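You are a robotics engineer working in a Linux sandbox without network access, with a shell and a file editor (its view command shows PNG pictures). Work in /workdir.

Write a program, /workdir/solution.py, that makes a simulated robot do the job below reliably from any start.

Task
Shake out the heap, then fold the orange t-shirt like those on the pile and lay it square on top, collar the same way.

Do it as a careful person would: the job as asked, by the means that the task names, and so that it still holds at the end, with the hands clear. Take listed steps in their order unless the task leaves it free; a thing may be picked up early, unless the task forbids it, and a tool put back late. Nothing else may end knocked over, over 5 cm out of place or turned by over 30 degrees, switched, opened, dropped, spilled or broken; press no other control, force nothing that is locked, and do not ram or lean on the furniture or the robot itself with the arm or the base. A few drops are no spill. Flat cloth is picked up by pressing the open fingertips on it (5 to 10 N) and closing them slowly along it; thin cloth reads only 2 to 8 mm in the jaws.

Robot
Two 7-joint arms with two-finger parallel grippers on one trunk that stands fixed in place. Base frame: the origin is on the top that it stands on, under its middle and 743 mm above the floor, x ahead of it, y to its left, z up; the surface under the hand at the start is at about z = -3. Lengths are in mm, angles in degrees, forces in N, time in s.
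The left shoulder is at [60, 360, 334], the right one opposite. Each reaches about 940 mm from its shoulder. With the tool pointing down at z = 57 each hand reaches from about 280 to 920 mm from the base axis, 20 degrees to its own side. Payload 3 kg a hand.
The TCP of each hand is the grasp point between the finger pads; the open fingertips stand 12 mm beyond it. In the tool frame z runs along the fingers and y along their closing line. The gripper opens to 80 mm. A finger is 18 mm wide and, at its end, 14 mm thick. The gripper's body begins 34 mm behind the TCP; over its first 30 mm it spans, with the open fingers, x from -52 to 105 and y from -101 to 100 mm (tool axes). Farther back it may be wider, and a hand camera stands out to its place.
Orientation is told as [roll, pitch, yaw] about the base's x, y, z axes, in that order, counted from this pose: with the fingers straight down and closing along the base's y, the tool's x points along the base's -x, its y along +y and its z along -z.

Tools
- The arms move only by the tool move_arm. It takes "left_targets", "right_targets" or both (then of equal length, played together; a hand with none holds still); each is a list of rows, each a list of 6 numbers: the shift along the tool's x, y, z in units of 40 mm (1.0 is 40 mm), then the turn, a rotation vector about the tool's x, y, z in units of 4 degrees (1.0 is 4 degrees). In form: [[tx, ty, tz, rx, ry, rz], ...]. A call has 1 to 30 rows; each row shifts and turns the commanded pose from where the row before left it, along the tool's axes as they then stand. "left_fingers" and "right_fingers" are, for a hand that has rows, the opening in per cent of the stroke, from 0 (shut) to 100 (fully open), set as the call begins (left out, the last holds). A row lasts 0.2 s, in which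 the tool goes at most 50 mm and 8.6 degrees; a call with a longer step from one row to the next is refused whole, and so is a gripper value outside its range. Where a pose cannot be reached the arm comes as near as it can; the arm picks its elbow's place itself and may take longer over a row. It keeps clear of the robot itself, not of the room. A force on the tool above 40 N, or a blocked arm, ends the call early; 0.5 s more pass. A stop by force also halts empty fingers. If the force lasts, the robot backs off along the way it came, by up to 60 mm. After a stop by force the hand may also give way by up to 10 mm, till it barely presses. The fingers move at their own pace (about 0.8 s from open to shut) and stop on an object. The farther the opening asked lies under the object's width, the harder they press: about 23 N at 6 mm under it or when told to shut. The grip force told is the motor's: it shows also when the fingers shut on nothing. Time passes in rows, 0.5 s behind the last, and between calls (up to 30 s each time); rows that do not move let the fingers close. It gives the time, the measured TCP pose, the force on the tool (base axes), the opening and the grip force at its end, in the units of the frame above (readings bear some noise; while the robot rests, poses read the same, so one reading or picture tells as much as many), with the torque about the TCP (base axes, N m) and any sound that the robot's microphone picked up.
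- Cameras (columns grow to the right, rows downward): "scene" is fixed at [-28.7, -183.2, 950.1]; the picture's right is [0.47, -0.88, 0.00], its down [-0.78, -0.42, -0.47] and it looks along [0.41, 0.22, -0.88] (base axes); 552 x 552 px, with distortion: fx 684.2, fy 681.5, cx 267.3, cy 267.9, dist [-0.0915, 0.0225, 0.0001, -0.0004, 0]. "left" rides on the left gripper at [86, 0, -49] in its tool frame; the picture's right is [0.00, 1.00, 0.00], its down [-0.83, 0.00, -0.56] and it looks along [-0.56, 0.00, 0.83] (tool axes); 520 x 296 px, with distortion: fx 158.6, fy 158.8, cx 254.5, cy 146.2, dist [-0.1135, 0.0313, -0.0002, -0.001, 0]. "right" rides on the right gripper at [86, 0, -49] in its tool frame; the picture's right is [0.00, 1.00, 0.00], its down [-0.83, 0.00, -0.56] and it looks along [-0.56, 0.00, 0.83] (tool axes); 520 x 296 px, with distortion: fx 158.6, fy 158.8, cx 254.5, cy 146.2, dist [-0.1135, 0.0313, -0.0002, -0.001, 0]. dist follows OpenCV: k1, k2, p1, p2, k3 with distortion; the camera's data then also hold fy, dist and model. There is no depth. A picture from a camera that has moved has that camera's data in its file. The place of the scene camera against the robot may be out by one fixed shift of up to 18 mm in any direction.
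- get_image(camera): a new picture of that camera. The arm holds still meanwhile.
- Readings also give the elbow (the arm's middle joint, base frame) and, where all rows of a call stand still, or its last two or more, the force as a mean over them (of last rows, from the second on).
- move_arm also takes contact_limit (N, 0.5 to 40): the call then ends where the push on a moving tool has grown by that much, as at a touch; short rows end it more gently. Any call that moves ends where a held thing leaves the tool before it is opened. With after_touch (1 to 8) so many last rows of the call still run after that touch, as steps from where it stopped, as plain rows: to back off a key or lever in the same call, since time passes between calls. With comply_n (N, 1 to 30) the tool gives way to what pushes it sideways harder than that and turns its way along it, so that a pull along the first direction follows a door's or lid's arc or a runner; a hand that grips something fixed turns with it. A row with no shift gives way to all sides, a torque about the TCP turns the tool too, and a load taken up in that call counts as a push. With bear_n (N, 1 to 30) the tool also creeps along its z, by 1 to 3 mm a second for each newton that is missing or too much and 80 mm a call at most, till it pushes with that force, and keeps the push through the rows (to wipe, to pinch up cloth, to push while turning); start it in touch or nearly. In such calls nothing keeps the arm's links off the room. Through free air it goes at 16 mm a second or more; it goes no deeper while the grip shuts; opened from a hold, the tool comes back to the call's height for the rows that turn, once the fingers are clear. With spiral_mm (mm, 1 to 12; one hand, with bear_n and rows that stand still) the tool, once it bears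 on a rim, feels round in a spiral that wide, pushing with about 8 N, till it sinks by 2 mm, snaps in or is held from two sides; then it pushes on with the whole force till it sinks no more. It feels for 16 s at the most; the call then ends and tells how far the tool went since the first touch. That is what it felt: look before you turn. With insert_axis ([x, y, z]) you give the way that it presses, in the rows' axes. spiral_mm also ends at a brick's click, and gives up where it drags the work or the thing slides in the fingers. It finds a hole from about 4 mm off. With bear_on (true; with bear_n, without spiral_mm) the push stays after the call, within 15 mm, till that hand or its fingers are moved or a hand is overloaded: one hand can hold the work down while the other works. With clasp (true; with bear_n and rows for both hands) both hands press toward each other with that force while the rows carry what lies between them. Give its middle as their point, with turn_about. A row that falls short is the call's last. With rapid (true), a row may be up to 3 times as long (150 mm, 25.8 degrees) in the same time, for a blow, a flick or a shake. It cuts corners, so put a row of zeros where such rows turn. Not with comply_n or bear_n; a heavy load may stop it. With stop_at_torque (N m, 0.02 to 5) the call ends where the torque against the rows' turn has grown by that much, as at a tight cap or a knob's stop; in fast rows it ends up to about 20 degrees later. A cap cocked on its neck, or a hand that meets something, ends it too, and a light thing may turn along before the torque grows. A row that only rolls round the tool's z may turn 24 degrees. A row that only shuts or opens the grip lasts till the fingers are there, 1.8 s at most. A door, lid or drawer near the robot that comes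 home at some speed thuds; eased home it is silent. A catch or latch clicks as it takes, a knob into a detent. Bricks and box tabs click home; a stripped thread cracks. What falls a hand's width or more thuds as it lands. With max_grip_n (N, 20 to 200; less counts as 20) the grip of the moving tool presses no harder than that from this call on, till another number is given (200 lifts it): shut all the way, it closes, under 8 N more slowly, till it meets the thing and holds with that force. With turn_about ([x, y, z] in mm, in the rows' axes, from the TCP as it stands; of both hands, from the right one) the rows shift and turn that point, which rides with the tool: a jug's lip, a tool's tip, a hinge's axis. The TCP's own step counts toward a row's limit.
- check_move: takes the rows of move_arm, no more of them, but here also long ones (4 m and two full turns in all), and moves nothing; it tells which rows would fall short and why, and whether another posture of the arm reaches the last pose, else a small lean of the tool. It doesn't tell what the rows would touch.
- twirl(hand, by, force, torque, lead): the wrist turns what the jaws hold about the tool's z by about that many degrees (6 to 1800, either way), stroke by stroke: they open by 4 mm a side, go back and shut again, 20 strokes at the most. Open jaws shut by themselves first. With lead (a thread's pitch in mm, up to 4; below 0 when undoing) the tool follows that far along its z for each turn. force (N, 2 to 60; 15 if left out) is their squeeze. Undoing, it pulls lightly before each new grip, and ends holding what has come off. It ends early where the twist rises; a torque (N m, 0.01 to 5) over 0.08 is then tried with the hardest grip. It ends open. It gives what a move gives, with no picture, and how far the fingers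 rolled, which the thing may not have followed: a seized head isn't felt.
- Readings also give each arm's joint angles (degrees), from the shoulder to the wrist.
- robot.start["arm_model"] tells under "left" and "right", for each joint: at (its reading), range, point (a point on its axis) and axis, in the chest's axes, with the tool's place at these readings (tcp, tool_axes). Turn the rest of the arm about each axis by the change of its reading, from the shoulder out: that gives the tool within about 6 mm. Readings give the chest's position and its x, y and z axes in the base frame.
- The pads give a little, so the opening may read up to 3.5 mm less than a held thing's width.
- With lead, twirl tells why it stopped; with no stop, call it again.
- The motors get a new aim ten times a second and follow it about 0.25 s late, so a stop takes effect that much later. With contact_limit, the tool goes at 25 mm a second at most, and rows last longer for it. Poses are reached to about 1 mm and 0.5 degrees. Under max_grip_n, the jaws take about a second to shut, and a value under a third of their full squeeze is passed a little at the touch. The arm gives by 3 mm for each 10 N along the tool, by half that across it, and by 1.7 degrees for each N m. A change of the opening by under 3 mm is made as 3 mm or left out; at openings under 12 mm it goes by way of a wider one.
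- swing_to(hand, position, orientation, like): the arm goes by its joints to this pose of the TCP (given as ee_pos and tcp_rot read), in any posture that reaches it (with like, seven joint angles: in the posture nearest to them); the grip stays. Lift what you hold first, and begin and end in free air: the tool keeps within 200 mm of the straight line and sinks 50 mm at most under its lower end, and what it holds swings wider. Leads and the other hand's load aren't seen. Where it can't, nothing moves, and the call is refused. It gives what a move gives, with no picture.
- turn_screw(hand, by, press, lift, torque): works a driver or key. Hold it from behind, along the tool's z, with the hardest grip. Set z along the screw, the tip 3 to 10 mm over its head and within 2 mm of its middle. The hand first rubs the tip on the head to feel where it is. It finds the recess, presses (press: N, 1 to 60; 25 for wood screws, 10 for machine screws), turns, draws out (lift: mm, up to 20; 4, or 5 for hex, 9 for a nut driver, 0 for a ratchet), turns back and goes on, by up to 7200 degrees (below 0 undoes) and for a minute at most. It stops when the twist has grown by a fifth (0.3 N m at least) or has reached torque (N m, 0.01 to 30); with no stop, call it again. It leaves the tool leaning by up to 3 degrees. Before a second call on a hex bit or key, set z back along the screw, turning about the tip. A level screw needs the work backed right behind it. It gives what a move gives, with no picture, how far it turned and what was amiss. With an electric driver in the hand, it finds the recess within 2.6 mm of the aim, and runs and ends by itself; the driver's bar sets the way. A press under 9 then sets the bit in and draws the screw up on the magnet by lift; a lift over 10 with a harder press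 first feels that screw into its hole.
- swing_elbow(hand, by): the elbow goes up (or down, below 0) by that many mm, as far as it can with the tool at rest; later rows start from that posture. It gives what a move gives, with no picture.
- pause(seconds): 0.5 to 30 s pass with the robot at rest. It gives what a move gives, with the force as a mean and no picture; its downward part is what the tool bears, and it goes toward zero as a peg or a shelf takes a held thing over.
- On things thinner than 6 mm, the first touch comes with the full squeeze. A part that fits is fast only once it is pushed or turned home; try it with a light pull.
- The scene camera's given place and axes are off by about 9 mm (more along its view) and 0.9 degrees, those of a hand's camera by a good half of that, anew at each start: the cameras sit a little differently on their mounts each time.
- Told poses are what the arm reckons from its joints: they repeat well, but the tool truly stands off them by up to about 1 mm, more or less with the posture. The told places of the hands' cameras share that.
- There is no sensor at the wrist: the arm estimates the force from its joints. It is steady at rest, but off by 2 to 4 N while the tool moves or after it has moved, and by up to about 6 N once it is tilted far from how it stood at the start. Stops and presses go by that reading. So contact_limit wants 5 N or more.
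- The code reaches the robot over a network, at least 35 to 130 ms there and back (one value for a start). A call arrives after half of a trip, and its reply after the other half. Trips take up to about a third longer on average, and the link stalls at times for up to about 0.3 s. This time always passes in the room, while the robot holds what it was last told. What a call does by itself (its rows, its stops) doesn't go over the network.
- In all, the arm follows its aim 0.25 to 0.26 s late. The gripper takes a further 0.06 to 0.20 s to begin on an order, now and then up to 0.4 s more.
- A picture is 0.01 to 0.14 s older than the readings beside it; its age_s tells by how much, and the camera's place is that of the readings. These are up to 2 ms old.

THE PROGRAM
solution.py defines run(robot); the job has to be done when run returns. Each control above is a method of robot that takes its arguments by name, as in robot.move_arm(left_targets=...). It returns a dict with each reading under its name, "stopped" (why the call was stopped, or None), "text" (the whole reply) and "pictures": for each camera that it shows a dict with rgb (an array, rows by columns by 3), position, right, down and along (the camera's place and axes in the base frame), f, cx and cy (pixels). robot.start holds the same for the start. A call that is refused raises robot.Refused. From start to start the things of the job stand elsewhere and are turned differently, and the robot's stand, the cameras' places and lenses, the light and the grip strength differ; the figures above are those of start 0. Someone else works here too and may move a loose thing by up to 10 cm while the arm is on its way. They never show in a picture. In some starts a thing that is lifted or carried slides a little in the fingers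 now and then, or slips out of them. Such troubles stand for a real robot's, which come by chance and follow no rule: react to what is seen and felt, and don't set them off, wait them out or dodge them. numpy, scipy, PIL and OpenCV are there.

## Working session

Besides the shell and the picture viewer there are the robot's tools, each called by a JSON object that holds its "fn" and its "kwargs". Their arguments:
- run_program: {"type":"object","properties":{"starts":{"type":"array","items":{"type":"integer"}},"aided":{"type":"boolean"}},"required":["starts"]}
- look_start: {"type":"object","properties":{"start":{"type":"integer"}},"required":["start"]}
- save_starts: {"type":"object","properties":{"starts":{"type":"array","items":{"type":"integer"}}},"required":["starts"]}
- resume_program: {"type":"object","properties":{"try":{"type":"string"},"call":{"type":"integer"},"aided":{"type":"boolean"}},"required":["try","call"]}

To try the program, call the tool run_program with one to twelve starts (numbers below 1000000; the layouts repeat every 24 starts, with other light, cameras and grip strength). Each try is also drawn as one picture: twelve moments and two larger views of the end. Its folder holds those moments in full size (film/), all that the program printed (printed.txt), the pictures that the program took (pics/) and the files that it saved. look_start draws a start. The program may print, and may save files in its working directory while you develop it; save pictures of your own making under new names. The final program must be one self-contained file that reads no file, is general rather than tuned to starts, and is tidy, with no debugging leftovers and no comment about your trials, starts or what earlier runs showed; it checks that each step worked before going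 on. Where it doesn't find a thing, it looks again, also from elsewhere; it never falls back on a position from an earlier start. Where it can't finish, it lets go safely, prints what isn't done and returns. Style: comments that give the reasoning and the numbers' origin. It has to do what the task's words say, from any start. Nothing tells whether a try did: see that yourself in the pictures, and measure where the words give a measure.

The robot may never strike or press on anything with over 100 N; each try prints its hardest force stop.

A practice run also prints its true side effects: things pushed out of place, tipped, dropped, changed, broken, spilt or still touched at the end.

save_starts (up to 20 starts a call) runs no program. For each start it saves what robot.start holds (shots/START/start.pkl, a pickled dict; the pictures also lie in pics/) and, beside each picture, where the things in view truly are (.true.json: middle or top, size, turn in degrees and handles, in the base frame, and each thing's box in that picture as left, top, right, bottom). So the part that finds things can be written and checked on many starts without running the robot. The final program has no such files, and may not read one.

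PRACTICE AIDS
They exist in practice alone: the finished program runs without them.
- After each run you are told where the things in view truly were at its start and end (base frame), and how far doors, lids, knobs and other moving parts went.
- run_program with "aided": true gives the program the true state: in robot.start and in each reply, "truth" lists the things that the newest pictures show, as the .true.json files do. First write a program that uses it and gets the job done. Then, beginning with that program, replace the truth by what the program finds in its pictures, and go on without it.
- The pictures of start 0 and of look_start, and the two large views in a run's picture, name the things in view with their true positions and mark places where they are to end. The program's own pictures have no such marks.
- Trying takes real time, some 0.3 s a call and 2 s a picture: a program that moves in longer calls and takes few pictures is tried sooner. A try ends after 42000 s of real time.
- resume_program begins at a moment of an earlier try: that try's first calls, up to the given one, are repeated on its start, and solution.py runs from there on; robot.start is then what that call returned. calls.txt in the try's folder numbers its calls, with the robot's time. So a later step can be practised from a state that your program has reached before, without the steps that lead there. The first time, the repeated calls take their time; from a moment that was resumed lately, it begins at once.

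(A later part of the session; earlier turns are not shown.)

```bash
cd /workdir && sed -n 1660,2240p solution.py
```

```text
            plans += pull_plans(room, path, ON_PILE + np.array([8, 12, 0]), packet.angle, -4 * norm(lack))
    return plans
# ---------------------------------------------------------------- the job

SURVEY = ((430, 250, 450, 34), (350, 180, 450, 60), (540, 330, 400, 15))      # x, |y|, z and pitch of the hands
EYE_PITCH, EYE_BEHIND = 17, 68    # so pitched, a camera is so far behind the TCP and sees down past the fingers
LEVEL = np.array([1, 1, 0, 0, 0, 0])          # keeps the level part of a change of pose
STRIP_PRESSES = ((390, 0), (70, 0))           # near its ends, so that little of it is pushed ahead
TO_PACKET = (NECK[0] - 1.5 * PILE_SIZE[0], 0), 180        # from the strip's frame to the packet's
PILE_END = -116                   # where scans show the pile's folded edge
ROUNDS = 14                       # of shaking out; it takes three at the least
ATTEMPTS, PATIENCE = 10, 4800     # at the whole job, and seconds for them; one takes about 600
NEAT = 24                         # flaw allowed in an outline


class Job:
    """The steps of the job, and what is known of the table, the pile and the shirt."""

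    def __init__(self, robot):
        self.robot, self.arms = robot, Arms(robot)
        self.table_z, self.touches = 0.0, []
        self.cameras = self.table = self.room = self.views = self.last_seen = None
        self.route = {}           # the ways from the last pinch on
        self.misses = 0           # pinches in a row that caught nothing
        self.carries = 0          # begun so far

    @property
    def allowance(self):
        """How far a measure may be missed. At first a narrow pass won't do; in the end, a near miss beats a heap."""
        return np.interp(self.arms.reading["t"] / PATIENCE, (0.3, 0.5, 0.85, 1), (-3, 0, 3, 25))

    # -------- looking

    def picture(self, hand):
        return self.robot.get_image(camera=hand)["pictures"][hand]

    def view(self, goals):
        self.arms.travel(goals)
        self.arms.stay(goals, STROKE)
        return [View(self.picture(hand), self.cameras[hand]) for hand in goals]

    def look_round(self, ahead, up):
        """Views of the whole table, which also calibrate the hand cameras."""
        pictures = {hand: [] for hand in HANDS}
        for x, y, z, pitch in SURVEY:
            self.arms.travel({hand: pose((x + ahead, y * SIDE[hand]), z + up, 0, pitch) for hand in HANDS})
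            self.arms.stay(HANDS, STROKE)
            for hand in HANDS:
                pictures[hand].append(self.picture(hand))
        self.cameras = {hand: HandCamera(pictures[hand]) for hand in HANDS}
        return [View(picture, self.cameras[hand]) for hand in HANDS for picture in pictures[hand]]

    def survey(self):
        """Look all round for the table, the pile and the shirt; from elsewhere if one is missed."""
        for shift in ((0, 0), (60, 90), (-50, -50)):
            with contextlib.suppress(Trouble):
                views = self.look_round(*shift)
                self.table = find_table(views)
                pile = find_pile(views, self.table, self.table_z)
                if pile := find_print(self.view_closely(pile.origin), self.table_z + PILE_HEIGHT, pile):
                    self.room = Room(self.table, pile)
                    if cloth := find_cloth(views[::len(SURVEY)], self.table, self.table_z, pile):
                        self.last_seen = cloth.middle
                        return
        raise Trouble("the shirt or the pile can't be found")

    def view_widely(self, spot):
        """Views from both hands side by side, as nearly over a spot as they get."""
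        for share in np.linspace(1, 0.1, 10):
            x, y = (400, 0) + share * (spot + (65, 0) - (400, 0))
            goals = {hand: pose((x, y + 140 * SIDE[hand]), 430, 0, 20)[None] for hand in HANDS}
            if x > 150 and least(clearances(goals)) > 20:
                with contextlib.suppress(Trouble):
                    return self.view(goals)
        raise Trouble("the hands can't get over the table")

    def view_closely(self, spot):
        """The view from one hand's camera straight over a spot."""
        options = [{hand: unwound(hand, pose(spot + EYE_BEHIND * heading(yaw), z, yaw, EYE_PITCH))}
                   for z in (280, 380) for yaw in range(0, 360, 30) for hand in HANDS
                   if spot[0] > 60 or SIDE[hand] * spot[1] >= 0]
        for goals in sorted(options, key=lambda goals: -min(least(clearances(goals)), 40))[:8]:
            with contextlib.suppress(Trouble):
                return self.view(goals)
        raise Trouble("no hand can get over that spot")

    def scan(self, spot):
        """Views from one hand at up to nine places, over the middle and the edges of a packet."""
        ring = np.array([(0, 0), (1, 0), (1, 1), (0, 1), (-1, 1), (-1, 0), (-1, -1), (0, -1), (1, -1)]) * (85, 95)
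        options = []
        for hand, yaw, z in itertools.product(HANDS, range(0, 360, 30), (200, 240)):
            if spot[0] > 60 or SIDE[hand] * spot[1] >= 0:
                way = unwound(hand, pose(Frame(spot, yaw).to_base(ring + (EYE_BEHIND, 0)), z, yaw, EYE_PITCH))
                room = least(clearances({hand: way[:, None]}))
                options.append((np.clip(room, -10, AMPLE).mean() - z / 15, hand, way[room > 10]))
        for _, hand, way in ranked([option for option in options if len(option[2]) > 3], -np.inf)[:6]:
            views = []
            with contextlib.suppress(Trouble):
                self.arms.travel({hand: way[0]})
                for at in way:
                    self.arms.follow({hand: [at, at]}, CALM, STROKE)
                    views.append(View(self.picture(hand), self.cameras[hand]))
            if len(views) > 3:
                return views
        raise Trouble("no hand can get over that spot")

    def pile_in(self, views):
        return find_print(views, self.table_z + PILE_HEIGHT, self.room.pile)

    def moved_pile(self, views):
        """The pile's new frame, if the views show that someone has moved it."""
        if (pile := self.pile_in(views)) and norm(pile.origin - self.room.pile.origin) > 22:      # a far view's error
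            return pile

    def locate_pile(self):
        spot = self.room.pile.origin
        if not (pile := self.pile_in(self.view_closely(spot)) or self.pile_in(self.scan(spot))):
            raise Trouble("the pile's top can't be seen")
        self.room = Room(self.table, pile)

    def look(self, spot):
        """See the whole shirt, which should be about a spot."""
        self.views = []
        for _ in range(3):
            self.views += self.view_widely(spot)
            if self.moved_pile(self.views):
                self.locate_pile()
            cloth = find_cloth(self.views, self.table, self.table_z, self.room.pile)
            if not cloth:
                self.survey()
                spot, self.views = self.last_seen, []
            elif len(unseen := cloth.cut_off()) > 3:
                spot = unseen.mean(0)
            else:
                break
        if not cloth:
            raise Trouble("the shirt can't be found")
        self.last_seen = cloth.middle
        return cloth

    def see(self, shape, guess):
        """Check that the shirt has a shape, and find its frame. A flaw has to show from two places."""
        for aside in (0, 50):
            cloth = self.look(guess.to_base(shape.middle) - aside)
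            frame = shape.fit(cloth, guess)
            if shape is FLAT or shape.flaw(cloth, frame) < NEAT + 16 + self.allowance:
                return cloth, frame
        raise Trouble("a fold came out untidy")

    def inspect(self, guess):
        """See the packet on the table or the pile; gives it, its frame and its faults."""
        spot = guess.origin
        for _ in range(3):
            self.views, pile = self.scan(spot), self.room.pile
            found = find_packet(self.views, self.table, self.table_z, pile, spot)
            if found and norm(found[0].middle - spot) < 70:
                break
            spot = (found[0] if found else self.look(self.last_seen)).middle
        else:
            raise Trouble("the folded shirt can't be found")
        cloth, with_pile = found
        top = self.table_z + np.median(cloth.height[cloth.mask])
        front = find_print(self.views, top, Frame(cloth.middle, guess.angle), 40)
        packet = packet_frame(cloth, (front or guess).angle)
        # A pile that a drag has shoved shows beyond the packet's folded edge.
        if misplacement(packet, pile) < 70:
            whole, own = (np.mean([each.edge_from(pile, (0, y), (-1, 0))[0] for y in (-50, 0, 50)])
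                          for each in (with_pile, cloth))
            if whole < min(own, PILE_END) - 6:
                self.room = Room(self.table, pile.moved((whole - PILE_END, 0)))
        return cloth, packet, faults(cloth, packet, front, self.room.floor(cloth.edge).max())

    # -------- handling cloth

    def approach(self, plan):
        """Bring the hands over the start of a plan; gives its ways at the table's true height."""
        if least(clearances(plan)) < -25 or not all(map(self.room.keeps_off, plan.values())):
            raise Trouble("there is no room for the hands")
        ways = {hand: raised(way, self.table_z) for hand, way in plan.items()}
        above = {hand: raised(way[:1], 110) for hand, way in ways.items()}
        # Hands that will be close swing in wider apart; one that goes under the other arm comes from the side.
        middle = np.mean(list(above.values()), axis=0)
        apart = {hand: at + 35 * unit((at - middle) * LEVEL) for hand, at in above.items()}
        close = clearances(above)[-1].min() < 70 and least(clearances(apart)) > min(least(clearances(above)), 5)
        for goals in (apart if close else above, {hand: swung_aside(hand, at[0]) for hand, at in above.items()}):
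            with contextlib.suppress(Trouble):
                self.arms.travel(goals)
                if goals is not above:
                    self.arms.thread(above, 1, CALM)
                return ways
        raise Trouble("the hands can't get there")

    def get_ready(self, plans, least_score=-150):
        """Bring the hands over the start of the best plan that the arms can carry through."""
        # The arms' model errs by 20 mm, so a plan that fails is tried again with that much more room.
        demands = (AMPLE / 2, 0), (1.5 * AMPLE, 11)
        for (_, plan), (wanted, slack) in itertools.product(ranked(plans, least_score)[:10], demands):
            with contextlib.suppress(Trouble):
                ways = self.approach(eased(self.room, lambda _: (plan, []), wanted=wanted)[1])
                if self.arms.can_follow(ways, slack):
                    return ways

    def rehearse(self, plans):
        """Like get_ready, but the empty hands first try the high part of each way: no check foretells it all."""
        for _, plan in plans:
            with contextlib.suppress(Trouble):
                ways = self.approach(plan)
                if self.arms.can_follow(part(ways, slice(3))):
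                    try:
                        self.arms.follow({hand: raised(way[0], 45) for hand, way in ways.items()}, CALM)
                        self.arms.thread(part(ways, slice(2, None)), len(ways["left"]) - 4, CALM)
                        in_reach = self.arms.can_follow(part(ways, slice(-2, None)))
                    finally:
                        self.retrace(ways, 3, -3)
                    if in_reach:
                        return self.approach(plan)

    def retrace(self, ways, first, last):
        """Go back along the ways to a pose, from where the hands are but from none beyond last."""
        apart = sum(norm(way[:last + 1, :3] - self.arms.pose(hand)[:3]) for hand, way in ways.items())
        poses = range(max(apart.argmin(), first), first - 1, -1)
        with contextlib.suppress(Trouble):
            self.arms.thread(part(ways, poses), len(poses), CALM)

    def press(self, ways, opening, thickness):
        """Lower the open fingertips at the ways' first poses till they press on the cloth."""
        self.arms.follow({hand: raised(way[0], thickness) for hand, way in ways.items()}, GENTLE, opening)
        self.arms.touch({hand: raised(way[0], self.table_z - 2 - way[0, 2]) for hand, way in ways.items()})
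        self.touches += [self.arms.pose(hand)[2] for hand in ways]
        self.table_z = min(min(self.touches) - FINGERTIP - 1, 0)      # the lowest touch was on 1 mm of cloth

    def pinch(self, ways, opening, thickness, at_least=EMPTY_JAWS):
        """Close the pressing fingers, drawing a little toward the ways' second poses."""
        arms, self.route = self.arms, dict(ways)
        self.press(ways, opening, thickness)
        goals = {}
        for hand, way in ways.items():
            # After a miss, a hand that stands on a wad presses into it, by 10 N more at most.
            spare = arms.pose(hand)[2] - tip_depth(way[0], opening) - self.room.floor(way[0, :2]) - self.table_z - 1
            deeper = np.clip(spare, 0, min(2 * self.misses, 3))
            goals[hand] = raised(arms.pose(hand), -deeper) + (way[1] - way[0]) * LEVEL / 2
        try:
            arms.follow(goals, 30, 0, max_grip_n=20)
        except Trouble:       # a finger that chatters on bare wood stops the call, and the hand eases off
            arms.stay(ways, 0)
        before = np.inf
        while 3 < (width := max(map(arms.opening, ways))) < before - 1:       # the jaws may still be closing
            before = width
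            arms.stay(ways)
        self.misses = 0 if min(map(arms.opening, ways)) > at_least else self.misses + 1
        return not self.misses

    def bear(self, ways, speeds, **options):
        """Move with the cloth and check that it is still held."""
        self.arms.follow(ways, speeds, **options)
        if min(map(self.arms.opening, ways)) < EMPTY_JAWS:
            raise Trouble("the cloth slipped from a hand")

    def release(self, ways, opening):
        """Open the fingers on the step to the ways' last poses, and draw them out of the cloth."""
        ways = {hand: along_way(way[-2:], (0.25, 1, 1)) for hand, way in ways.items()}
        for way in ways.values():
            way[:, 2] += tip_depth(way, opening) - FINGERTIP
            way[-1, :3] -= 35 * tool_axes(way[-1])[:, 2]
        self.arms.follow(ways, (20, 60, CALM), opening)

    def let_go(self):
        """Take whatever hangs from the hands back the way it came, open them and lift them clear."""
        arms, ways = self.arms, self.route
        if any(EMPTY_JAWS < arms.opening(hand) < 20 and arms.pose(hand)[2] > 130 for hand in ways):
            self.retrace(ways, 1, HANGING)
        with contextlib.suppress(Trouble):
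            arms.stay(HANDS, STROKE / 2)
        arms.rise(HANDS, 180)

    @contextlib.contextmanager
    def attempt(self, step):
        """If a step goes wrong, let go; the next look shows what has come of it."""
< truncated lines 279-310 >
...ys["left"][0]) @ apart["left"][0]
        while spare > 2:
            spare -= min(spare, 8)
            self.bear({hand: ways[hand][1] - spare * apart[hand][1] for hand in HANDS}, BRISK)
            if -np.mean([self.arms.force(hand) @ apart[hand][1, :3] for hand in HANDS]) > 2.8:       # N: taut
                spare += 6
                break
        return {hand: ways[hand] - max(spare, 0) * apart[hand] for hand in HANDS}

    def shake_and_lay(self, ways, opening):
        """Take the shirt up, flick it three times so that it falls open, and lay it down."""
        if not self.pinch(ways, opening, 12):
            raise Trouble("a pinch caught no cloth")
        self.bear(part(ways, slice(1, HANGING + 1)), (CALM, *[BRISK] * (HANGING - 1)))
        self.arms.raise_elbows(ways)
        ways = part(ways, slice(HANGING, None))
        ways = part(self.stretch(ways) if len(ways) == 2 else ways, slice(1, None))
        hanging, laid = np.mean([way[[0, -1], :2] for way in ways.values()], axis=0)
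        flick = pose(50 * unit(laid - hanging), -30, 0)
        self.bear({hand: [way[0] + k * flick for k in (1, 0, 1, 0, 1, 0, 0, 0)] for hand, way in ways.items()},
                  2 * BRISK, rapid=True)
        self.bear(part(ways, slice(1, -1)), (CALM, BRISK, BRISK, CALM))
        self.release(ways, 22)
        self.arms.rise(ways, 150)
        self.last_seen = 0.45 * hanging + 0.55 * laid

    def choices(self, cloth, lie, held):
        """Lists of plans, each with the fingers' opening, the most promising first."""
        if lie and lie.misfit(cloth) < 22:        # its corners are then known to within the fingers' reach
            yield plans_by_edge(self.room, cloth, lie, held), 40
        if len(held) == 1 and norm(np.subtract(*cloth.ends())) > 480:       # only opposite corners are so far apart
            yield plans_by_ends(self.room, cloth), 50
        tips = sorted(cloth.tips(), key=lambda tip: any(norm(tip - point) < 150 for point in held))
        for plans in plans_by_tip(self.room, cloth, [*tips, cloth.middle + 1]):
            yield plans, 60

    def smooth(self, cloth, frame):
        """Stroke pleats out, toward where the outline falls short, as long as that helps."""
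        before = np.full(len(SPOTS), np.inf)
        for _ in range(7):
            lack = lack_at_spots(cloth, frame)
            need = (lack - SLIGHT_LACK) * (lack < np.minimum(GROSS_LACK, 0.8 * before))
            if need[spot := need.argmax()] <= 0:
                break
            before[spot] = lack[spot]
            if ways := self.get_ready(stroke_plans(self.room, cloth, frame, SPOTS[spot], lack[spot]), -30):
                with self.attempt("A stroke"):
                    self.stroke(ways, 24)
                cloth, frame = self.see(FLAT, frame)
        return cloth, frame

    def shake_out(self):
        """Hang, shake and lay the shirt till it lies flat on its front; gives its frame."""
        held, nearly_flat, failures = [], 0, 0
        for _ in range(ROUNDS):
            cloth = self.look(self.last_seen)
            lie = fit_lie(cloth) if cloth.area > 0.5 * FLAT.area else None
            if cloth.area > NEARLY_FLAT:
                cloth, frame = self.smooth(cloth, FLAT.fit(cloth, lie.frame))
                # Each time that it is nearly right, a little less is asked of the next.
                if (FLAT.flaw(cloth, frame) < NEAT + 4 * nearly_flat and not cloth.shows_print()
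                        and side_fold_merits(self.room, frame.place).max() > -20 - 8 * nearly_flat):
                    return frame
                lie, nearly_flat = fit_lie(cloth), nearly_flat + 1
            for plans, opening in itertools.islice(self.choices(cloth, lie, held), failures // 2, None):
                if ways := self.get_ready(plans):
                    break
            else:
                raise Trouble("the shirt lies out of reach")
            held, failures = [], failures + 1
            with self.attempt("A shake"):
                self.shake_and_lay(ways, opening)
                held, failures = [way[-1, :2] for way in ways.values()], 0
        raise Trouble("the shirt would not lie flat")

    # -------- folding

    def fold(self, shape, frame, holds_for, bite, wanted, presses, lead=None):
        """Make one fold, first sliding the shirt if the arms lack the room wanted; gives its frame."""
        def later(places):
            """A place that seemed roomy and failed all the same is shunned."""
            nearness = np.maximum(40 - norm((places - frame.place) * (0.5, 0.5, 2)), 0)
            return self.room.folding(holds, places) - roomy * nearness

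        slides = misses = 0
        while slides + misses < 6:
            cloth, frame = self.see(shape, frame)
            holds = holds_for(cloth, frame, bite + 6 * misses)
            holds[0, :, 5] /= 1 + 2 * misses      # after a miss, the hand bites deeper and stands straighter
            plans = [(self.room.margin(ways), ways) for ways in self.room.manned(in_places(holds, frame.place))]
            roomy = self.room.folding(holds, frame.place) > wanted - 10 * slides
            if not (ways := roomy and misses < 2 + slides and self.get_ready(plans, -AMPLE - 10 * slides)):
                frame = self.slide(frame, shape, self.presses(cloth, frame, presses), later, lead)
                slides += 1
            elif self.pinch(ways, bite + 6 * misses + BESIDE, 8, TWO_PLIES):
                with self.attempt("A fold"):
                    self.bear(part(ways, slice(1, -1)), CALM)
                    self.release(ways, 18)
                self.arms.rise(ways, 150)
                return frame
            else:
                self.let_go()
                misses += 1
        raise Trouble("a fold could not be made")

    def turn_like_pile(self, frame):
        """Turn the strip if the packet couldn't be carried as it would lie. It has room for both hands yet."""
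        def later(places):
            askew = abs(wrap(places[:, 2] + 180 - self.room.pile.angle))
            room = self.room.folding(end_fold(cloth, frame, END_BITE), places)
            return np.minimum(room - 20, 0) + np.minimum(room, 0) - askew / 2

        for _ in range(2):
            cloth, frame = self.see(STRIP, frame)
            packet = frame.moved(*TO_PACKET)
            if abs(wrap(packet.angle - self.room.pile.angle)) < 30 or carry_plans(self.room, packet, AMPLE / 2, -20):
                break
            frame = self.slide(frame, STRIP, self.presses(cloth, frame, STRIP_PRESSES), later)
        return frame

    def fold_up(self, frame):
        """Fold both sides in and the collar's half over them; gives the packet's frame."""
        first = (1, -1)[side_fold_merits(self.room, frame.place).argmax()]
        for shape, side, far_edge in ((FLAT, first, HEM[1]), (ONE_SIDE_IN[first], -first, CREASE)):
            y = side * (57 - far_edge)
            frame = self.fold(shape, frame, functools.partial(side_fold, side), SIDE_BITE, -14,
                              ((380, y), (60, y)), np.array([0, -side]))
        return self.fold(STRIP, self.turn_like_pile(frame), end_fold, END_BITE, 8, STRIP_PRESSES).moved(*TO_PACKET)

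    # -------- stacking

    def carry(self, packet, least_score):
        """Carry the packet to the pile with both hands; gives its new frame, or None if they can't."""
        for more_room in np.roll((0, 20, 40), -self.carries):        # after a failure, another way comes first
            plans = carry_plans(self.room, packet, AMPLE / 2 + more_room, least_score - 3 * more_room)
            if (ways := self.rehearse(plans)) or not plans:
                break
        if not ways:
            return None
        self.carries += 1
        if not self.pinch(ways, END_BITE + BESIDE, 20):
            raise Trouble("a pinch caught no cloth")
        self.bear(part(ways, slice(1, 4)), CALM)
        self.arms.thread(part(ways, slice(4, None)), OVER_PILE - 3, CALM)
        if pile := self.moved_pile([View(self.picture(hand), self.cameras[hand]) for hand in HANDS]):
            moved, self.room = pile.moved(*self.room.pile.offset_of(Frame((0, 0), 0))), Room(self.table, pile)
            ways = {hand: in_places(way, np.append(moved.origin, wrap(moved.angle))) for hand, way in ways.items()}
        self.arms.thread(part(ways, slice(OVER_PILE + 1, None)), 2, GENTLE, regardless=True)
        self.route = {}           # most of the packet lies by now; if a hand falls short, the rest is dropped
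        with self.attempt("Laying the folded shirt"):
            self.arms.thread(part(ways, slice(-3, None)), 2, GENTLE)
            self.release(ways, 32)
        self.retrace(ways, 4, -4)       # the arms may be wound round the mast
        touching, halfway = np.mean([way[-5:-3, :2] for way in ways.values()], axis=0)
        return Frame(halfway, angle_of(touching - halfway)).moved((PILE_SIZE[0] / 2 - LAYING[1, 0], 0))

    def pull(self, plans):
        """Pull at the packet with one hand; gives where it should then be, or None if no plan can be done."""
        if not (ways := self.get_ready(plans)):
            return None
        if not self.pinch(ways, END_BITE + BESIDE, 20):
            raise Trouble("a pinch caught no cloth")
        self.arms.follow(part(ways, slice(1, -1)), GENTLE)
        self.release(ways, 32)
        self.arms.rise(ways, 150)
        return self.room.pile

    def drag(self, packet):
        return self.pull(drag_plans(self.room, packet))

    def line_up(self, packet, to_drag, wanted):
        """Slide the packet before the pile's collar, or else turn it like the pile where both hands reach."""
        before = self.room.before_pile

        def later(places):
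            if to_drag:
                return AMPLE - norm(before.to_local(in_places(PACKET.outline, places)) - PACKET.outline).mean(-1) / 2
            reach = np.minimum(self.room.holding(pinch_at(*folded_edge((85, -85), 10)), places), wanted)
            return reach - wanted - 20 - abs(wrap(places[:, 2] - before.angle)) / 3

        return self.slide(packet, PACKET, pinch_at((-10, 0), (-10, 0)), later)

    def bring_nearer(self, packet, tries):
        """Take the packet a step toward its place; gives its new frame, or None if nothing helps."""
        if self.room.floor(packet.to_base(0.7 * PACKET.edge)).any():
            return self.drag(packet) or self.carry(packet, -15)
        self.locate_pile()
        room = self.room
        to_drag = (tries < 3 and room.lying(PACKET.outline, room.before_pile.place) > 0
                   and ranked(drag_plans(room, room.before_pile), -3))
        in_line = misplacement(packet, room.before_pile) < 30 * tries       # dragged up at a slant, it turns the pile
        least_score = -22 if to_drag and not in_line else -40 - 10 * tries
        return (self.carry(packet, least_score) or (in_line and self.drag(packet))
                or self.line_up(packet, to_drag, tries * AMPLE))

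    def insist_on(self, excess, slack=0):
        """Check the measures of a neat shirt; gives a fault that is within the allowance, if there is one."""
        worst = max(excess, key=excess.get)
        if excess[worst] > self.allowance + slack:
            raise Trouble(f"the folded shirt {worst}")
        return worst if excess[worst] > 0 else None

    def off_square(self, cloth, packet):
        """By how much the packet's worst edge or corner lies too far from the pile's."""
        outline = self.room.pile.to_local(cloth.edge)
        extents = np.array([outline.max(0), -outline.min(0)])
        return max(abs(extents - np.divide(PILE_SIZE, 2)).max(), misplacement(packet, self.room.pile)) - LEEWAY

    def stack(self, guess):
        """Bring the packet onto the pile and draw it square; gives any slight fault that is left."""
        cloth, packet, excess = self.inspect(guess)
        self.insist_on(excess, 4)         # it settles as it is carried
        tugs = 0
        for tries in range(1, 9):
            guess = packet
            with self.attempt("Stacking"):
                if misplacement(packet, self.room.pile) > 45:         # more than tugs at its corners put right
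                    guess = self.bring_nearer(packet, tries)
                elif tugs < 3 and max(self.off_square(cloth, packet), *excess.values()) > min(self.allowance, 0):
                    tugs += 1         # each loosens the folds
                    guess = self.drag(packet) or self.pull(tug_plans(self.room, cloth, packet))
                else:
                    guess = None
            if not guess:
                break
            cloth, packet, excess = self.inspect(guess)
            self.insist_on(excess, 15 + misplacement(packet, self.room.pile) / 5)        # no tug mends more
        return self.insist_on({**excess, "is not square on the pile": self.off_square(cloth, packet)})

    def take_off(self, spot):
        """If any of the shirt lies on the pile, put the shirt down at a spot."""
        for _ in range(3):
            pile = self.room.pile
            found = find_packet(self.scan(pile.origin), self.table, self.table_z, pile, pile.origin)
            if not found or depth_in_box(pile.to_local(found[0].edge), PILE_SIZE).max() < 15:
                return
            grip = abreast(np.array([found[0].middle] * 2), 0, 0)
            heights = PILE_HEIGHT + ON_TABLE + 6, IN_GAP["left"][2]
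            plans = [(self.room.margin(ways), ways) for angle in range(0, 180, 30)
                     for ways in self.room.manned(hold(grip, heights, [angle] * 2))]
            with self.attempt("Taking the shirt off the pile"):
                if (ways := self.get_ready(plans)) and self.pinch(ways, 70, 30):
                    self.bear(part(ways, 1), CALM)
                    self.route, self.last_seen = {}, spot
                    self.arms.travel({hand: pose(spot, way[1, 2], 0) for hand, way in ways.items()})
                    self.arms.follow({hand: pose(spot, 110, 0) for hand in ways}, CALM)
                self.let_go()

    def work(self):
        """Do the job; gives any slight fault that is left."""
        self.survey()
        heap = self.last_seen
        for attempts in itertools.count(1):
            try:
                return self.stack(self.fold_up(self.shake_out()))
            except (Trouble, ValueError) as trouble:      # the latter from an outline that nothing fits
                if attempts == ATTEMPTS or self.arms.reading["t"] > PATIENCE:
                    raise
                print(f"Beginning anew: {trouble}")
            self.let_go()
            self.take_off(heap)


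def run(robot):
    job = Job(robot)
    try:
        fault = job.work()
        print(f"Not quite done: the folded shirt {fault}" if fault else "The shirt is folded and lies on the pile.")
    except (Trouble, ValueError) as trouble:
        job.let_go()
        print(f"Not done: the shirt does not lie neatly folded on the pile, as {trouble}")
    job.arms.rise(HANDS, 300)
```

```bash
cd /workdir && cat dev/simhook.py | head -150
```

```text
TR=[]; OUT=[]; ST={}; RNG=np.random.default_rng(startno())
def print(*a): OUT.append('<'+' '.join(map(str,a)).split(':')[-1][:30]+'>') if 'is folded and lies' not in a[0] else 0
_log=log
def log(*a):
    _log(*a)
    if a[0]=='READY': OUT.append(traceback.extract_stack()[-4].name[:2]+str(a[1]))
def dump(s): pass
def _survey(self):
    to,ta,po,pa,c=pickle.load(open('/workdir/dev/lay2.pkl','rb'))[startno()]
    self.table=Frame(to,ta); self.room=Room(self.table,Frame(po,pa)); self.last_seen=np.array([300.,0]); self.cameras={h:None for h in HANDS}
    ST.update(pts=c+Grid((0,0),90,3).xy.reshape(-1,2),front=False)
Job.survey=_survey; View=lambda *a:None; Job.check_pile=lambda *a:None
find_print=lambda v,z,g,r:g.moved(RNG.normal(size=2)*3,RNG.normal())
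def _lk(self,spot,closely=False):
    self.view_closely(spot) if closely else self.view_widely(spot)
    g=Grid(self.table.origin,760,3); m=np.zeros(g.shape,bool); m[tuple(np.int32(g.index(ST['pts']).round()).T)]=1; m=~opened(~m,3)
    ot=depth_in_box(self.table.to_local(g.xy),TABLE_SIZE); m&=ot>-5; c=Cloth(g,m,m*1.,ot); c.shows_print=lambda:ST['front']; TR.append(('c',c.edge)); pickle.dump(TR,open('tr.pkl','wb')); return c
Job.look=_lk
def pts(shape): return shape.grid.xy[shape.depth_map>0]
_see=Job.see
def _see2(self,shape,guess): ST.update(pts=guess.to_base(pts(shape)),front=False); return _see(self,shape,guess)
Job.see=_see2
_sl=Job.shake_and_lay
def _sl2(self,ways,opening):
    _sl(self,ways,opening); W=list(ways.values()); m=np.mean(W,0); f=Frame(m[-2,:2],angle_of(m[-1,:2]-m[-2,:2])); OUT[-1]={60:'T',50:'E',40:'G'}[opening]+OUT[-1][2:]
    if opening==60:
        s=Shape(np.array([[15,10],[-380,90],[-530,RNG.uniform(-60,60)],[-400,-90],[15,-10.]])); ST.update(pts=f.to_base(pts(s)),front=False); return
    if opening==50:
        a,b=np.array([[345,-250],[345,250.]]) if RNG.random()<.25 else np.array([[10,167],[350,-250.]])[::RNG.choice([1,-1])]
        if (FLAT.middle-a)@heading(angle_of(a-b)-90)>0: a,b=a*MIRROR,b*MIRROR
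        ST['front']=RNG.random()<.5
    else:
        W.sort(key=lambda w:-f.to_local(w[-2,:2])[1]); P=pts(FLAT); P=P[(FLAT.depth(P)<24)&((abs(P[:,1])>120)&(abs(P[:,0]-180)>130))]
        a,b=(P[norm(ST['lie'].place(P)-w[0,:2]).argmin()] for w in W)
        if (FLAT.middle-a)@heading(angle_of(a-b)-90)>0: a,b=a*MIRROR,b*MIRROR; ST['front']=not ST['front']
        OUT[-1]+='hds'[int(a[0]>200)+int(b[0]>200)]
    t=angle_of(a-b)-90; t=t if opening==50 or OUT[-1][-1]!='d' else 95*np.sign(wrap(t)); fr=f.moved(*Frame((a+b)/2,t).offset_of(Frame((0,0),0)))
    ST['lie']=Lie([*fr.to_base(FLAT.middle),fr.angle,t,(a-FLAT.middle)@heading(t) if opening==50 else 999]); ST['pts']=ST['lie'].place(pts(FLAT))
Job.shake_and_lay=_sl2

_gr=Job.get_ready
def get_ready(self,*a,**k):
    w=_gr(self,*a,**k)
    if w: TR.append(('w',w))
    return w
Job.get_ready=get_ready
def _insp(self,spot):
    spot=spot.origin; self.scan(spot); g=ST['guess'].moved(RNG.normal(size=2)*3,RNG.normal()); ST['k']=ST.get('k',0)+(misplacement(g,self.room.pile)<45)
    G=Grid(spot,260,2.5); o=PACKET.outline.copy(); o[0]+=(10,15) if ST['k']==1 else 0; o[3]+=(10,-12) if 0<ST['k']<3 else 0
    m=G.fill(g.to_base(o)); return Cloth(G,m,m*1.,m+99.),g,{'x':-1}
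Job.inspect=_insp
def _keep(f):
    def g(*a,**k):
        r=f(*a,**k)
        if r: ST['guess']=r
        return r
    return g
for n in ('fold_up','bring_nearer','pull'): setattr(Job,n,_keep(getattr(Job,n)))
_carry=Job.carry
def _carry2(self,packet,ls):
    TR.append(('p',packet.place)); pickle.dump(TR,open('tr.pkl','wb')); return _carry(self,packet,ls)
Job.carry=_carry2
find_print=lambda v,z,g:g.moved(RNG.normal(size=2)*2,RNG.normal()/2)
```

```bash
cd /workdir && sed -i "s/{'x':-1}/{'x':-6}/" dev/simhook.py && OMP_NUM_THREADS=1 OPENBLAS_NUM_THREADS=1 timeout 200 python3 -u dev/sim.py 2 5 2>&1 | tail -30; rm -rf /tmp/src051; cp -r src /tmp/src051; cp solution.py /tmp/solution051.py
```

```text
2 13s T40 E38 G35d fo25 fo15 sl-54 fo13 _c-6
5 27s T40 E33 G38d fo45 fo16 sl-25 fo21 _c-17 pu-22
```

{"fn": "run_program", "kwargs": {"starts": [2024,2025,2026,2027,2028,2029,2030,2031,2032,2033,2034,2035], "aided": false}}

```text
start 2024: the program ran to its end; ended at 1806 s after 1040 calls; force stops 0; side effects: none; picture: runs/051_start2024/film.png
truly, at the start (base frame, mm): orange t-shirt middle [152.0, -62.0, 33.0], its own corners (two of the hem, then the upper outer ends) [[133.0, 0.0, 0.0], [177.0, -54.0, 0.0], [134.0, -162.0, 2.0], [114.0, -84.0, -1.0]], the middle of its top edge [123.0, -73.0, 67.0], 17% lying open; folded orange t-shirt middle [389.0, 258.0, 29.0], turned 101.0 degrees
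truly, at the end (base frame, mm): orange t-shirt middle [399.0, 263.0, 53.0], its own corners (two of the hem, then the upper outer ends) [[306.0, 204.0, 56.0], [276.0, 306.0, 50.0], [385.0, 375.0, 43.0], [357.0, 282.0, 44.0]], the middle of its top edge [289.0, 251.0, 49.0], 27% lying open; folded orange t-shirt middle [389.0, 258.0, 29.0], turned 101.0 degrees; folded orange t-shirt middle [376.0, 258.0, 9.0], turned 98.0 degrees
Beginning anew: stopped in row 4 (left hand): the arm was blocked (arm near the other arm); the commanded pose is now the measured one
A stroke went wrong: a hand fell short of its aim
A stroke went wrong: a hand fell short of its aim
The shirt is folded and lies on the pile.

start 2025: the program ran to its end; ended at 1885 s after 1112 calls; force stops 0; side effects: none; picture: runs/051_start2025/film.png
truly, at the start (base frame, mm): orange t-shirt middle [162.0, -93.0, 32.0], its own corners (two of the hem, then the upper outer ends) [[152.0, -30.0, -2.0], [188.0, -89.0, -2.0], [130.0, -190.0, 1.0], [121.0, -110.0, -2.0]], the middle of its top edge [132.0, -100.0, 65.0], 17% lying open; folded orange t-shirt middle [338.0, 277.0, 28.0], turned 116.0 degrees; folded orange t-shirt middle [326.0, 279.0, 7.0], turned 114.0 degrees
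truly, at the end (base frame, mm): orange t-shirt middle [344.0, 287.0, 51.0], its own corners (two of the hem, then the upper outer ends) [[247.0, 240.0, 55.0], [182.0, 311.0, 50.0], [303.0, 272.0, 43.0], [408.0, 236.0, 47.0]], the middle of its top edge [248.0, 231.0, 57.0], 28% lying open; folded orange t-shirt middle [338.0, 277.0, 28.0], turned 116.0 degrees; folded orange t-shirt middle [326.0, 279.0, 7.0], turned 114.0 degrees
Beginning anew: the folded shirt is not of the pile's size
The shirt is folded and lies on the pile.

start 2026: the program ran to its end; ended at 1350 s after 811 calls; force stops 0; side effects: none; picture: runs/051_start2026/film.png
truly, at the start (base frame, mm): orange t-shirt middle [205.0, 128.0, 31.0], its own corners (two of the hem, then the upper outer ends) [[232.0, 187.0, -3.0], [228.0, 118.0, -3.0], [124.0, 67.0, 0.0], [161.0, 138.0, -3.0]], the middle of its top edge [176.0, 139.0, 65.0], 17% lying open; folded orange t-shirt middle [697.0, 143.0, 27.0], turned 33.0 degrees; folded orange t-shirt middle [701.0, 156.0, 6.0], turned 31.0 degrees
truly, at the end (base frame, mm): orange t-shirt middle [705.0, 143.0, 49.0], its own corners (two of the hem, then the upper outer ends) [[591.0, 225.0, 44.0], [644.0, 234.0, 44.0], [764.0, 191.0, 50.0], [745.0, 180.0, 63.0]], the middle of its top edge [638.0, 226.0, 49.0], 27% lying open; folded orange t-shirt middle [699.0, 143.0, 27.0], turned 33.0 degrees; folded orange t-shirt middle [701.0, 156.0, 6.0], turned 31.0 degrees
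Beginning anew: the folded shirt has cloth sticking out
The shirt is folded and lies on the pile.

start 2027: the program ran to its end; ended at 2164 s after 1218 calls; force stops 0; side effects: none; picture: runs/051_start2027/film.png
truly, at the start (base frame, mm): orange t-shirt middle [330.0, 77.0, 31.0], its own corners (two of the hem, then the upper outer ends) [[277.0, 39.0, -3.0], [314.0, 98.0, -3.0], [430.0, 91.0, 0.0], [363.0, 47.0, -3.0]], the middle of its top edge [349.0, 53.0, 64.0], 17% lying open
truly, at the end (base frame, mm): orange t-shirt middle [-196.0, -61.0, 50.0], its own corners (two of the hem, then the upper outer ends) [[-130.0, -171.0, 44.0], [-174.0, -189.0, 49.0], [-196.0, -106.0, 42.0], [-177.0, -76.0, 49.0]], the middle of its top edge [-156.0, -166.0, 43.0], 28% lying open; folded orange t-shirt middle [-190.0, -75.0, 27.0], turned -160.0 degrees; folded orange t-shirt middle [-199.0, -89.0, 6.0], turned -162.0 degrees
A fold went wrong: stopped in row 4 (left hand): the held thing left the tool; the commanded pose is now the measured one
Beginning anew: the folded shirt has cloth sticking out
Stacking went wrong: a hand fell short of its aim
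Beginning anew: the folded shirt doesn't show its collar in the middle
The shirt is folded and lies on the pile.

start 2028: the simulator could not run this start; take another

start 2029: the program ran to its end; ended at 1121 s after 728 calls; force stops 0; side effects: none; picture: runs/051_start2029/film.png
truly, at the start (base frame, mm): orange t-shirt middle [227.0, 31.0, 29.0], its own corners (two of the hem, then the upper outer ends) [[246.0, 93.0, -5.0], [252.0, 24.0, -5.0], [156.0, -41.0, -3.0], [183.0, 35.0, -6.0]], the middle of its top edge [197.0, 39.0, 62.0], 17% lying open; folded orange t-shirt middle [652.0, 106.0, 25.0], turned 56.0 degrees; folded orange t-shirt middle [644.0, 117.0, 4.0], turned 53.0 degrees
truly, at the end (base frame, mm): orange t-shirt middle [662.0, 99.0, 50.0], its own corners (two of the hem, then the upper outer ends) [[534.0, 131.0, 44.0], [597.0, 179.0, 57.0], [618.0, 102.0, 63.0], [653.0, 50.0, 45.0]], the middle of its top edge [570.0, 163.0, 47.0], 27% lying open; folded orange t-shirt middle [652.0, 106.0, 25.0], turned 56.0 degrees; folded orange t-shirt middle [644.0, 117.0, 4.0], turned 53.0 degrees
Beginning anew: the folded shirt has cloth sticking out
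The shirt is folded and lies on the pile.

start 2030: the simulator could not run this start; take another

start 2031: the simulator could not run this start; take another

start 2032: the simulator could not run this start; take another

start 2033: the program ran to its end; ended at 1235 s after 716 calls; force stops 0; side effects: none; picture: runs/051_start2033/film.png
truly, at the start (base frame, mm): orange t-shirt middle [136.0, 138.0, 27.0], its own corners (two of the hem, then the upper outer ends) [[174.0, 190.0, -6.0], [157.0, 123.0, -7.0], [45.0, 92.0, -4.0], [95.0, 155.0, -7.0]], the middle of its top edge [110.0, 154.0, 61.0], 17% lying open
truly, at the end (base frame, mm): orange t-shirt middle [644.0, 348.0, 48.0], its own corners (two of the hem, then the upper outer ends) [[519.0, 407.0, 54.0], [582.0, 413.0, 58.0], [677.0, 412.0, 50.0], [598.0, 294.0, 43.0]], the middle of its top edge [557.0, 417.0, 60.0], 25% lying open; folded orange t-shirt middle [634.0, 355.0, 23.0], turned 52.0 degrees; folded orange t-shirt middle [624.0, 364.0, 2.0], turned 49.0 degrees
Beginning anew: the folded shirt is not smooth
The shirt is folded and lies on the pile.

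start 2034: the program ran to its end; ended at 1833 s after 1029 calls; force stops 0; side effects: none; picture: runs/051_start2034/film.png
truly, at the start (base frame, mm): orange t-shirt middle [296.0, 52.0, 34.0], its own corners (two of the hem, then the upper outer ends) [[289.0, -12.0, 0.0], [270.0, 54.0, 0.0], [352.0, 137.0, 2.0], [340.0, 58.0, -1.0]], the middle of its top edge [326.0, 51.0, 67.0], 17% lying open
truly, at the end (base frame, mm): orange t-shirt middle [-192.0, -143.0, 53.0], its own corners (two of the hem, then the upper outer ends) [[-114.0, -161.0, 59.0], [-86.0, -205.0, 50.0], [-217.0, -231.0, 41.0], [-173.0, -193.0, 50.0]], the middle of its top edge [-114.0, -221.0, 53.0], 27% lying open; folded orange t-shirt middle [-197.0, -147.0, 30.0], turned -121.0 degrees; folded orange t-shirt middle [-186.0, -156.0, 9.0], turned -124.0 degrees
Beginning anew: the folded shirt doesn't show its collar in the middle
The shirt is folded and lies on the pile.

start 2035: the program ran to its end; ended at 454 s after 302 calls; force stops 0; side effects: none; picture: runs/051_start2035/film.png
truly, at the start (base frame, mm): orange t-shirt middle [182.0, -45.0, 28.0], its own corners (two of the hem, then the upper outer ends) [[155.0, 14.0, -6.0], [206.0, -33.0, -6.0], [179.0, -146.0, -4.0], [148.0, -72.0, -7.0]], the middle of its top edge [156.0, -60.0, 61.0], 17% lying open; folded orange t-shirt middle [400.0, 371.0, 24.0], turned 62.0 degrees; folded orange t-shirt middle [395.0, 380.0, 3.0], turned 60.0 degrees
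truly, at the end (base frame, mm): orange t-shirt middle [412.0, 362.0, 48.0], its own corners (two of the hem, then the upper outer ends) [[294.0, 413.0, 45.0], [322.0, 412.0, 46.0], [406.0, 355.0, 41.0], [401.0, 281.0, 43.0]], the middle of its top edge [315.0, 416.0, 53.0], 26% lying open; folded orange t-shirt middle [400.0, 371.0, 24.0], turned 62.0 degrees; folded orange t-shirt middle [395.0, 380.0, 3.0], turned 60.0 degrees
The shirt is folded and lies on the pile.
```

```bash
cd /workdir && cat dev/piles.py; cat dev/relook.py; cat dev/t67.py; ls runs | tail -15; df -h /workdir | tail -1; free -g
```

```text
PILES={2012:(372,256,26,84),2013:(301,408,24,116),2014:(-186,-156,23,-104),2015:(-153,-117,24,-142),2016:(520,-575,28,-57),2017:(597,203,28,65),2018:(445,353,23,122),2019:(677,173,26,50),2020:(592,191,22,18),2021:(-212,-65,29,-128),2022:(583,147,27,60),2023:(551,296,22,67)}
ENDS={2012:((382,251),(270,248)),2013:((311,416),(219,356)),2014:((-204,-150),(-108,-183)),2015:((-164,-111),(-87,-198)),2016:((494,-593),(593,-534)),2017:((610,202),(513,269)),2018:((448,355),(359,286)),2019:((683,165),(612,245)),2020:((593,186),(572,301)),2021:((-231,-48),(-149,-128)),2022:((596,140),(499,198))}
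# relook.py RUN : rebuild look*.pkl from the pictures of a hook-free run; the pile is the true one (dev/piles.py)
import sys,json; sys.path.insert(0,'/workdir/dev')
from show import *
from piles import PILES
from multiprocessing import Pool
def one(s):
    D=f'runs/{sys.argv[1]}_start{s}'; pics=[]
    for f in sorted(glob.glob(D+'/pics/*.json'),key=lambda f:int(f.split('/')[-1].split('_')[0])):
        n,h=f.split('/')[-1][:-5].split('_')
        if int(n)==0 or h not in HANDS: continue
        p=json.load(open(f)); p['rgb']=cv2.imread(f[:-4]+'png')[...,::-1].copy(); pics.append((int(n),h,p))
    cams={h:HandCamera([p for _,k,p in pics[:6] if k==h]) for h in HANDS}
    table=find_table([View(p,cams[h]) for _,h,p in pics[:6]])
    x,y,z,t=PILES[s]; groups=[]
    for n,h,p in pics[6:]:
        Z=p['position'][2]; kind='scan' if min(abs(Z-272),abs(Z-312))<6 and abs(p['along'][2]+.954)<.012 else 'look' if abs(Z-505.5)<4 else 'other'
        g=groups[-1] if groups else None
        if g and g[0]==kind and n-g[1][-1][0]<=(2 if kind=='scan' else 1) and len(g[1])<9: g[1].append((n,h,p))
        else: groups.append((kind,[(n,h,p)]))
    times={int(l.split()[0]):float(l.split()[1]) for l in open(D+'/calls.txt') if l.split()[0].isdigit()}
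    k=0; out=''
    for kind,g in groups:
        out+=kind[0]
        if kind=='other': continue
        k+=1
        pickle.dump(dict(views=[(p,vars(cams[h])) for _,h,p in g],cams={h:vars(c) for h,c in cams.items()},table=(table.origin,table.angle),pile=((x,y),t+90),z=z-31.,truth={},kind=kind,call=g[0][0],t=times.get(g[0][0])),open(f'{D}/look{k:02d}.pkl','wb'))
    return f'{s} {out}'
print('\n'.join(Pool(2).map(one,[int(s) for s in sys.argv[2:]])))
import sys; sys.path.insert(0,'/workdir/dev')
from show import *
from piles import *
from multiprocessing import Pool
np.set_printoptions(precision=0,suppress=True,linewidth=200)
def one(s):
    f=sorted(glob.glob(f"runs/{sys.argv[1]}_start{s}/look*.pkl"),key=lambda f:int(f.split("look")[-1][:-4]))[-1]
    d=loadlook(f); V,P=d['V'],d['pile']
    c=find_packet(V,d['table'],d['z'],P,P.origin)[0]
    fr=find_print(V,d['z']+np.median(c.height[c.mask]),Frame(c.middle,P.angle),40); p=packet_frame(c,(fr or P).angle)
    e=P.to_local(c.edge); x=faults(c,p,fr,PILE_HEIGHT)
    return f"{s} size {np.ptp(p.to_local(c.edge),axis=0)} edges-pile {np.r_[e.max(0),-e.min(0)]-np.tile(np.divide(PILE_SIZE,2),2)} turn {wrap(p.angle-P.angle):.0f} corner {misplacement(p,P):.0f} excess {np.array(list(x.values()))} true middle,neck {P.to_local(np.array(ENDS[s])).ravel()}"
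print(PILE_SIZE); print('\n'.join(Pool(2).map(one,[int(s) for s in sys.argv[2:]])))
050_start2021
050_start2022
050_start2023
051_start2024
051_start2025
051_start2026
051_start2027
051_start2028
051_start2029
051_start2030
051_start2031
051_start2032
051_start2033
051_start2034
051_start2035
/dev/vda        252G   12G   70G  15% /
               total        used        free      shared  buff/cache   available
Mem:               3           0           3           0           0           3
Swap:              0           0           0
```

```bash
cd /workdir && cat >> dev/piles.py <<'E'
PILES.update({2024:(389,258,29,101),2025:(338,277,28,116),2026:(699,143,27,33),2027:(-190,-75,27,-160),2029:(652,106,25,56),2033:(634,355,23,52),2034:(-197,-147,30,-121),2035:(400,371,24,62)})
ENDS.update({2024:((399,263),(289,251)),2025:((344,287),(248,231)),2026:((705,143),(638,226)),2027:((-196,-61),(-156,-166)),2029:((662,99),(570,163)),2033:((644,348),(557,417)),2034:((-192,-143),(-114,-221)),2035:((412,362),(315,416))})
E
export OMP_NUM_THREADS=1 OPENBLAS_NUM_THREADS=1; S8="2024 2025 2026 2027 2029 2033 2034 2035"
python3 dev/relook.py 051 $S8 && python3 dev/t67.py 051 $S8 && S=330 N=1 C=4 python3 dev/t37.py 051 $(for s in $S8; do echo $s:-1; done); sed -n '/^def faults/,/^def /p' solution.py
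```

```text
2024 ollllllllllllllllllllllllllsllllllllllllllllllllllllllllsoos
2025 ollllllllllllllllllsoosssslllllllllllllllllsoos
2026 olllllllllllllllllsossoosssslllllllllllllsoosss
2027 ollllllllllllllllllllsssslllllllllllllllllsosoossssslllllllllllsooss
2029 olllllllllllllllssosoossssllllllllllllsoos
2033 olllllllllllllllllsslllllllllllllllsossooss
2034 ollllllllllllllllsoosssssslllllllllllllllllllllllsooss
2035 ollllllllllssooss
(244, 215)
2024 size [239. 225.] edges-pile [-6. -2.  0. 12.] turn -3 corner 6 excess [-13.  -3. -12.  -8. -17.] true middle,neck [-11.  -3.  99. -12.]
2025 size [244. 226.] edges-pile [ 1. -7. -5. 18.] turn -2 corner 14 excess [-12.  -9. -12.  -8. -11.] true middle,neck [-10.  -6. 101.   2.]
2026 size [246. 204.] edges-pile [  7. -12.  -5.   1.] turn -1 corner 8 excess [-12. -10. -12.  -8. -14.] true middle,neck [ -3.  -5. 103.   6.]
2027 size [237. 226.] edges-pile [-2.  1. -4. 11.] turn 1 corner 8 excess [-12.  -5. -12.  -7.  -2.] true middle,neck [-15.  -1.  97.   1.]
2029 size [237. 214.] edges-pile [-11.  -2.   5.  -1.] turn -1 corner 4 excess [-16.  -7. -10.  -8. -26.] true middle,neck [-12.   0. 100.  -1.]
2033 size [240. 209.] edges-pile [-5. -7.  2. -0.] turn -1 corner 5 excess [-17.  -3. -10.  -7. -17.] true middle,neck [-12.  -1.  99.  -1.]
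2034 size [257. 229.] edges-pile [15. -4. -5. 18.] turn -6 corner 21 excess [-9. -0. -2. -8.  2.] true middle,neck [  2.   6. 109. -21.]
2035 size [238. 209.] edges-pile [-5. -6. -0. -0.] turn -1 corner 7 excess [-17. -11. -12.  -8. -19.] true middle,neck [-15.   2.  96.   0.]
def faults(cloth, packet, front, floor):
    """By how much the folded shirt fails each measure of a neat one; front is its frame by its print."""
    outline, sides = packet.to_local(cloth.edge), heading(np.arange(0, 360, 90))
    juts = [reach.max() - np.median([0, *reach[(reach > 0) & (abs(along) < 85)]])
            for reach, along in zip(sides @ outline.T, left_of(sides) @ outline.T)]
    collar = PILE_SIZE[0] / 2, 0
    plain = (cloth.depth > 22) & (norm(packet.to_local(cloth.grid.xy) - collar) > 90)
    size = np.ptp(outline, axis=0) + (0 if floor else (4, 15))        # it spreads as it is carried to the pile
    thickness = np.percentile(cloth.height[cloth.depth > 8], 99.5) - floor
    shadows = (cloth.creased & plain).sum() * cloth.grid.cell ** 2
    # A print that can't be made out is rumpled; that counts as a fault that a tug may still mend.
    # By the print, the collar lies about 8 mm beyond the outline, for the cloth's waves take that up.
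    collar_off = abs(packet.to_local(front.to_base(collar)) - (outline[:, 0].max() + 8, 0)).max() if front else 42
    return {"is not of the pile's size": abs(size - PILE_SIZE).max() - LEEWAY,
            "has cloth sticking out": max(np.subtract(juts, (22, 15, 15, 15))),       # the neck juts out by its cut
            "has a lump": thickness - 48,                                  # freshly folded, it puffs up to 45
            "is not smooth": (shadows - 600) / (80 if floor else 200),     # a pleat 80 mm long; hanging smooths it
            "doesn't show its collar in the middle": collar_off - 28}      # an eighth of its width


# ---------------------------------------------------------------- where there is room

# Plans count heights from the table. A "hold" is a pair of poses, left and right of a heading;
# a "place" is a frame as [x, y, angle]; a "merit" is the least room that is left, in mm.
AMPLE = 30                        # more room than this is no better
BARRED = -22                      # the merit at which a fingertip would come down on an edge
FINGER_SPAN = 56                  # between the middles of the fingers, opened for a pinch
ON_TABLE = FINGERTIP + 2          # the TCP's height in a pinch
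STEP_OFF = 35                     # opening fingers step ahead, or the rear one pushes the cloth back
# The arms' feet and the mast's, measured in top-down maps.
ROBOT_FEET = (box(-100, 135, 275, 445), box(-100, 135, -445, -275), 52 * heading(np.arange(0, 360, 30)))
FOOT_PLATES = (box(-110, 160, 260, 460), box(-110, 160, -460, -260))      # thin: cloth may lie on them


def hold(points, z, angle, tilt=0):
```

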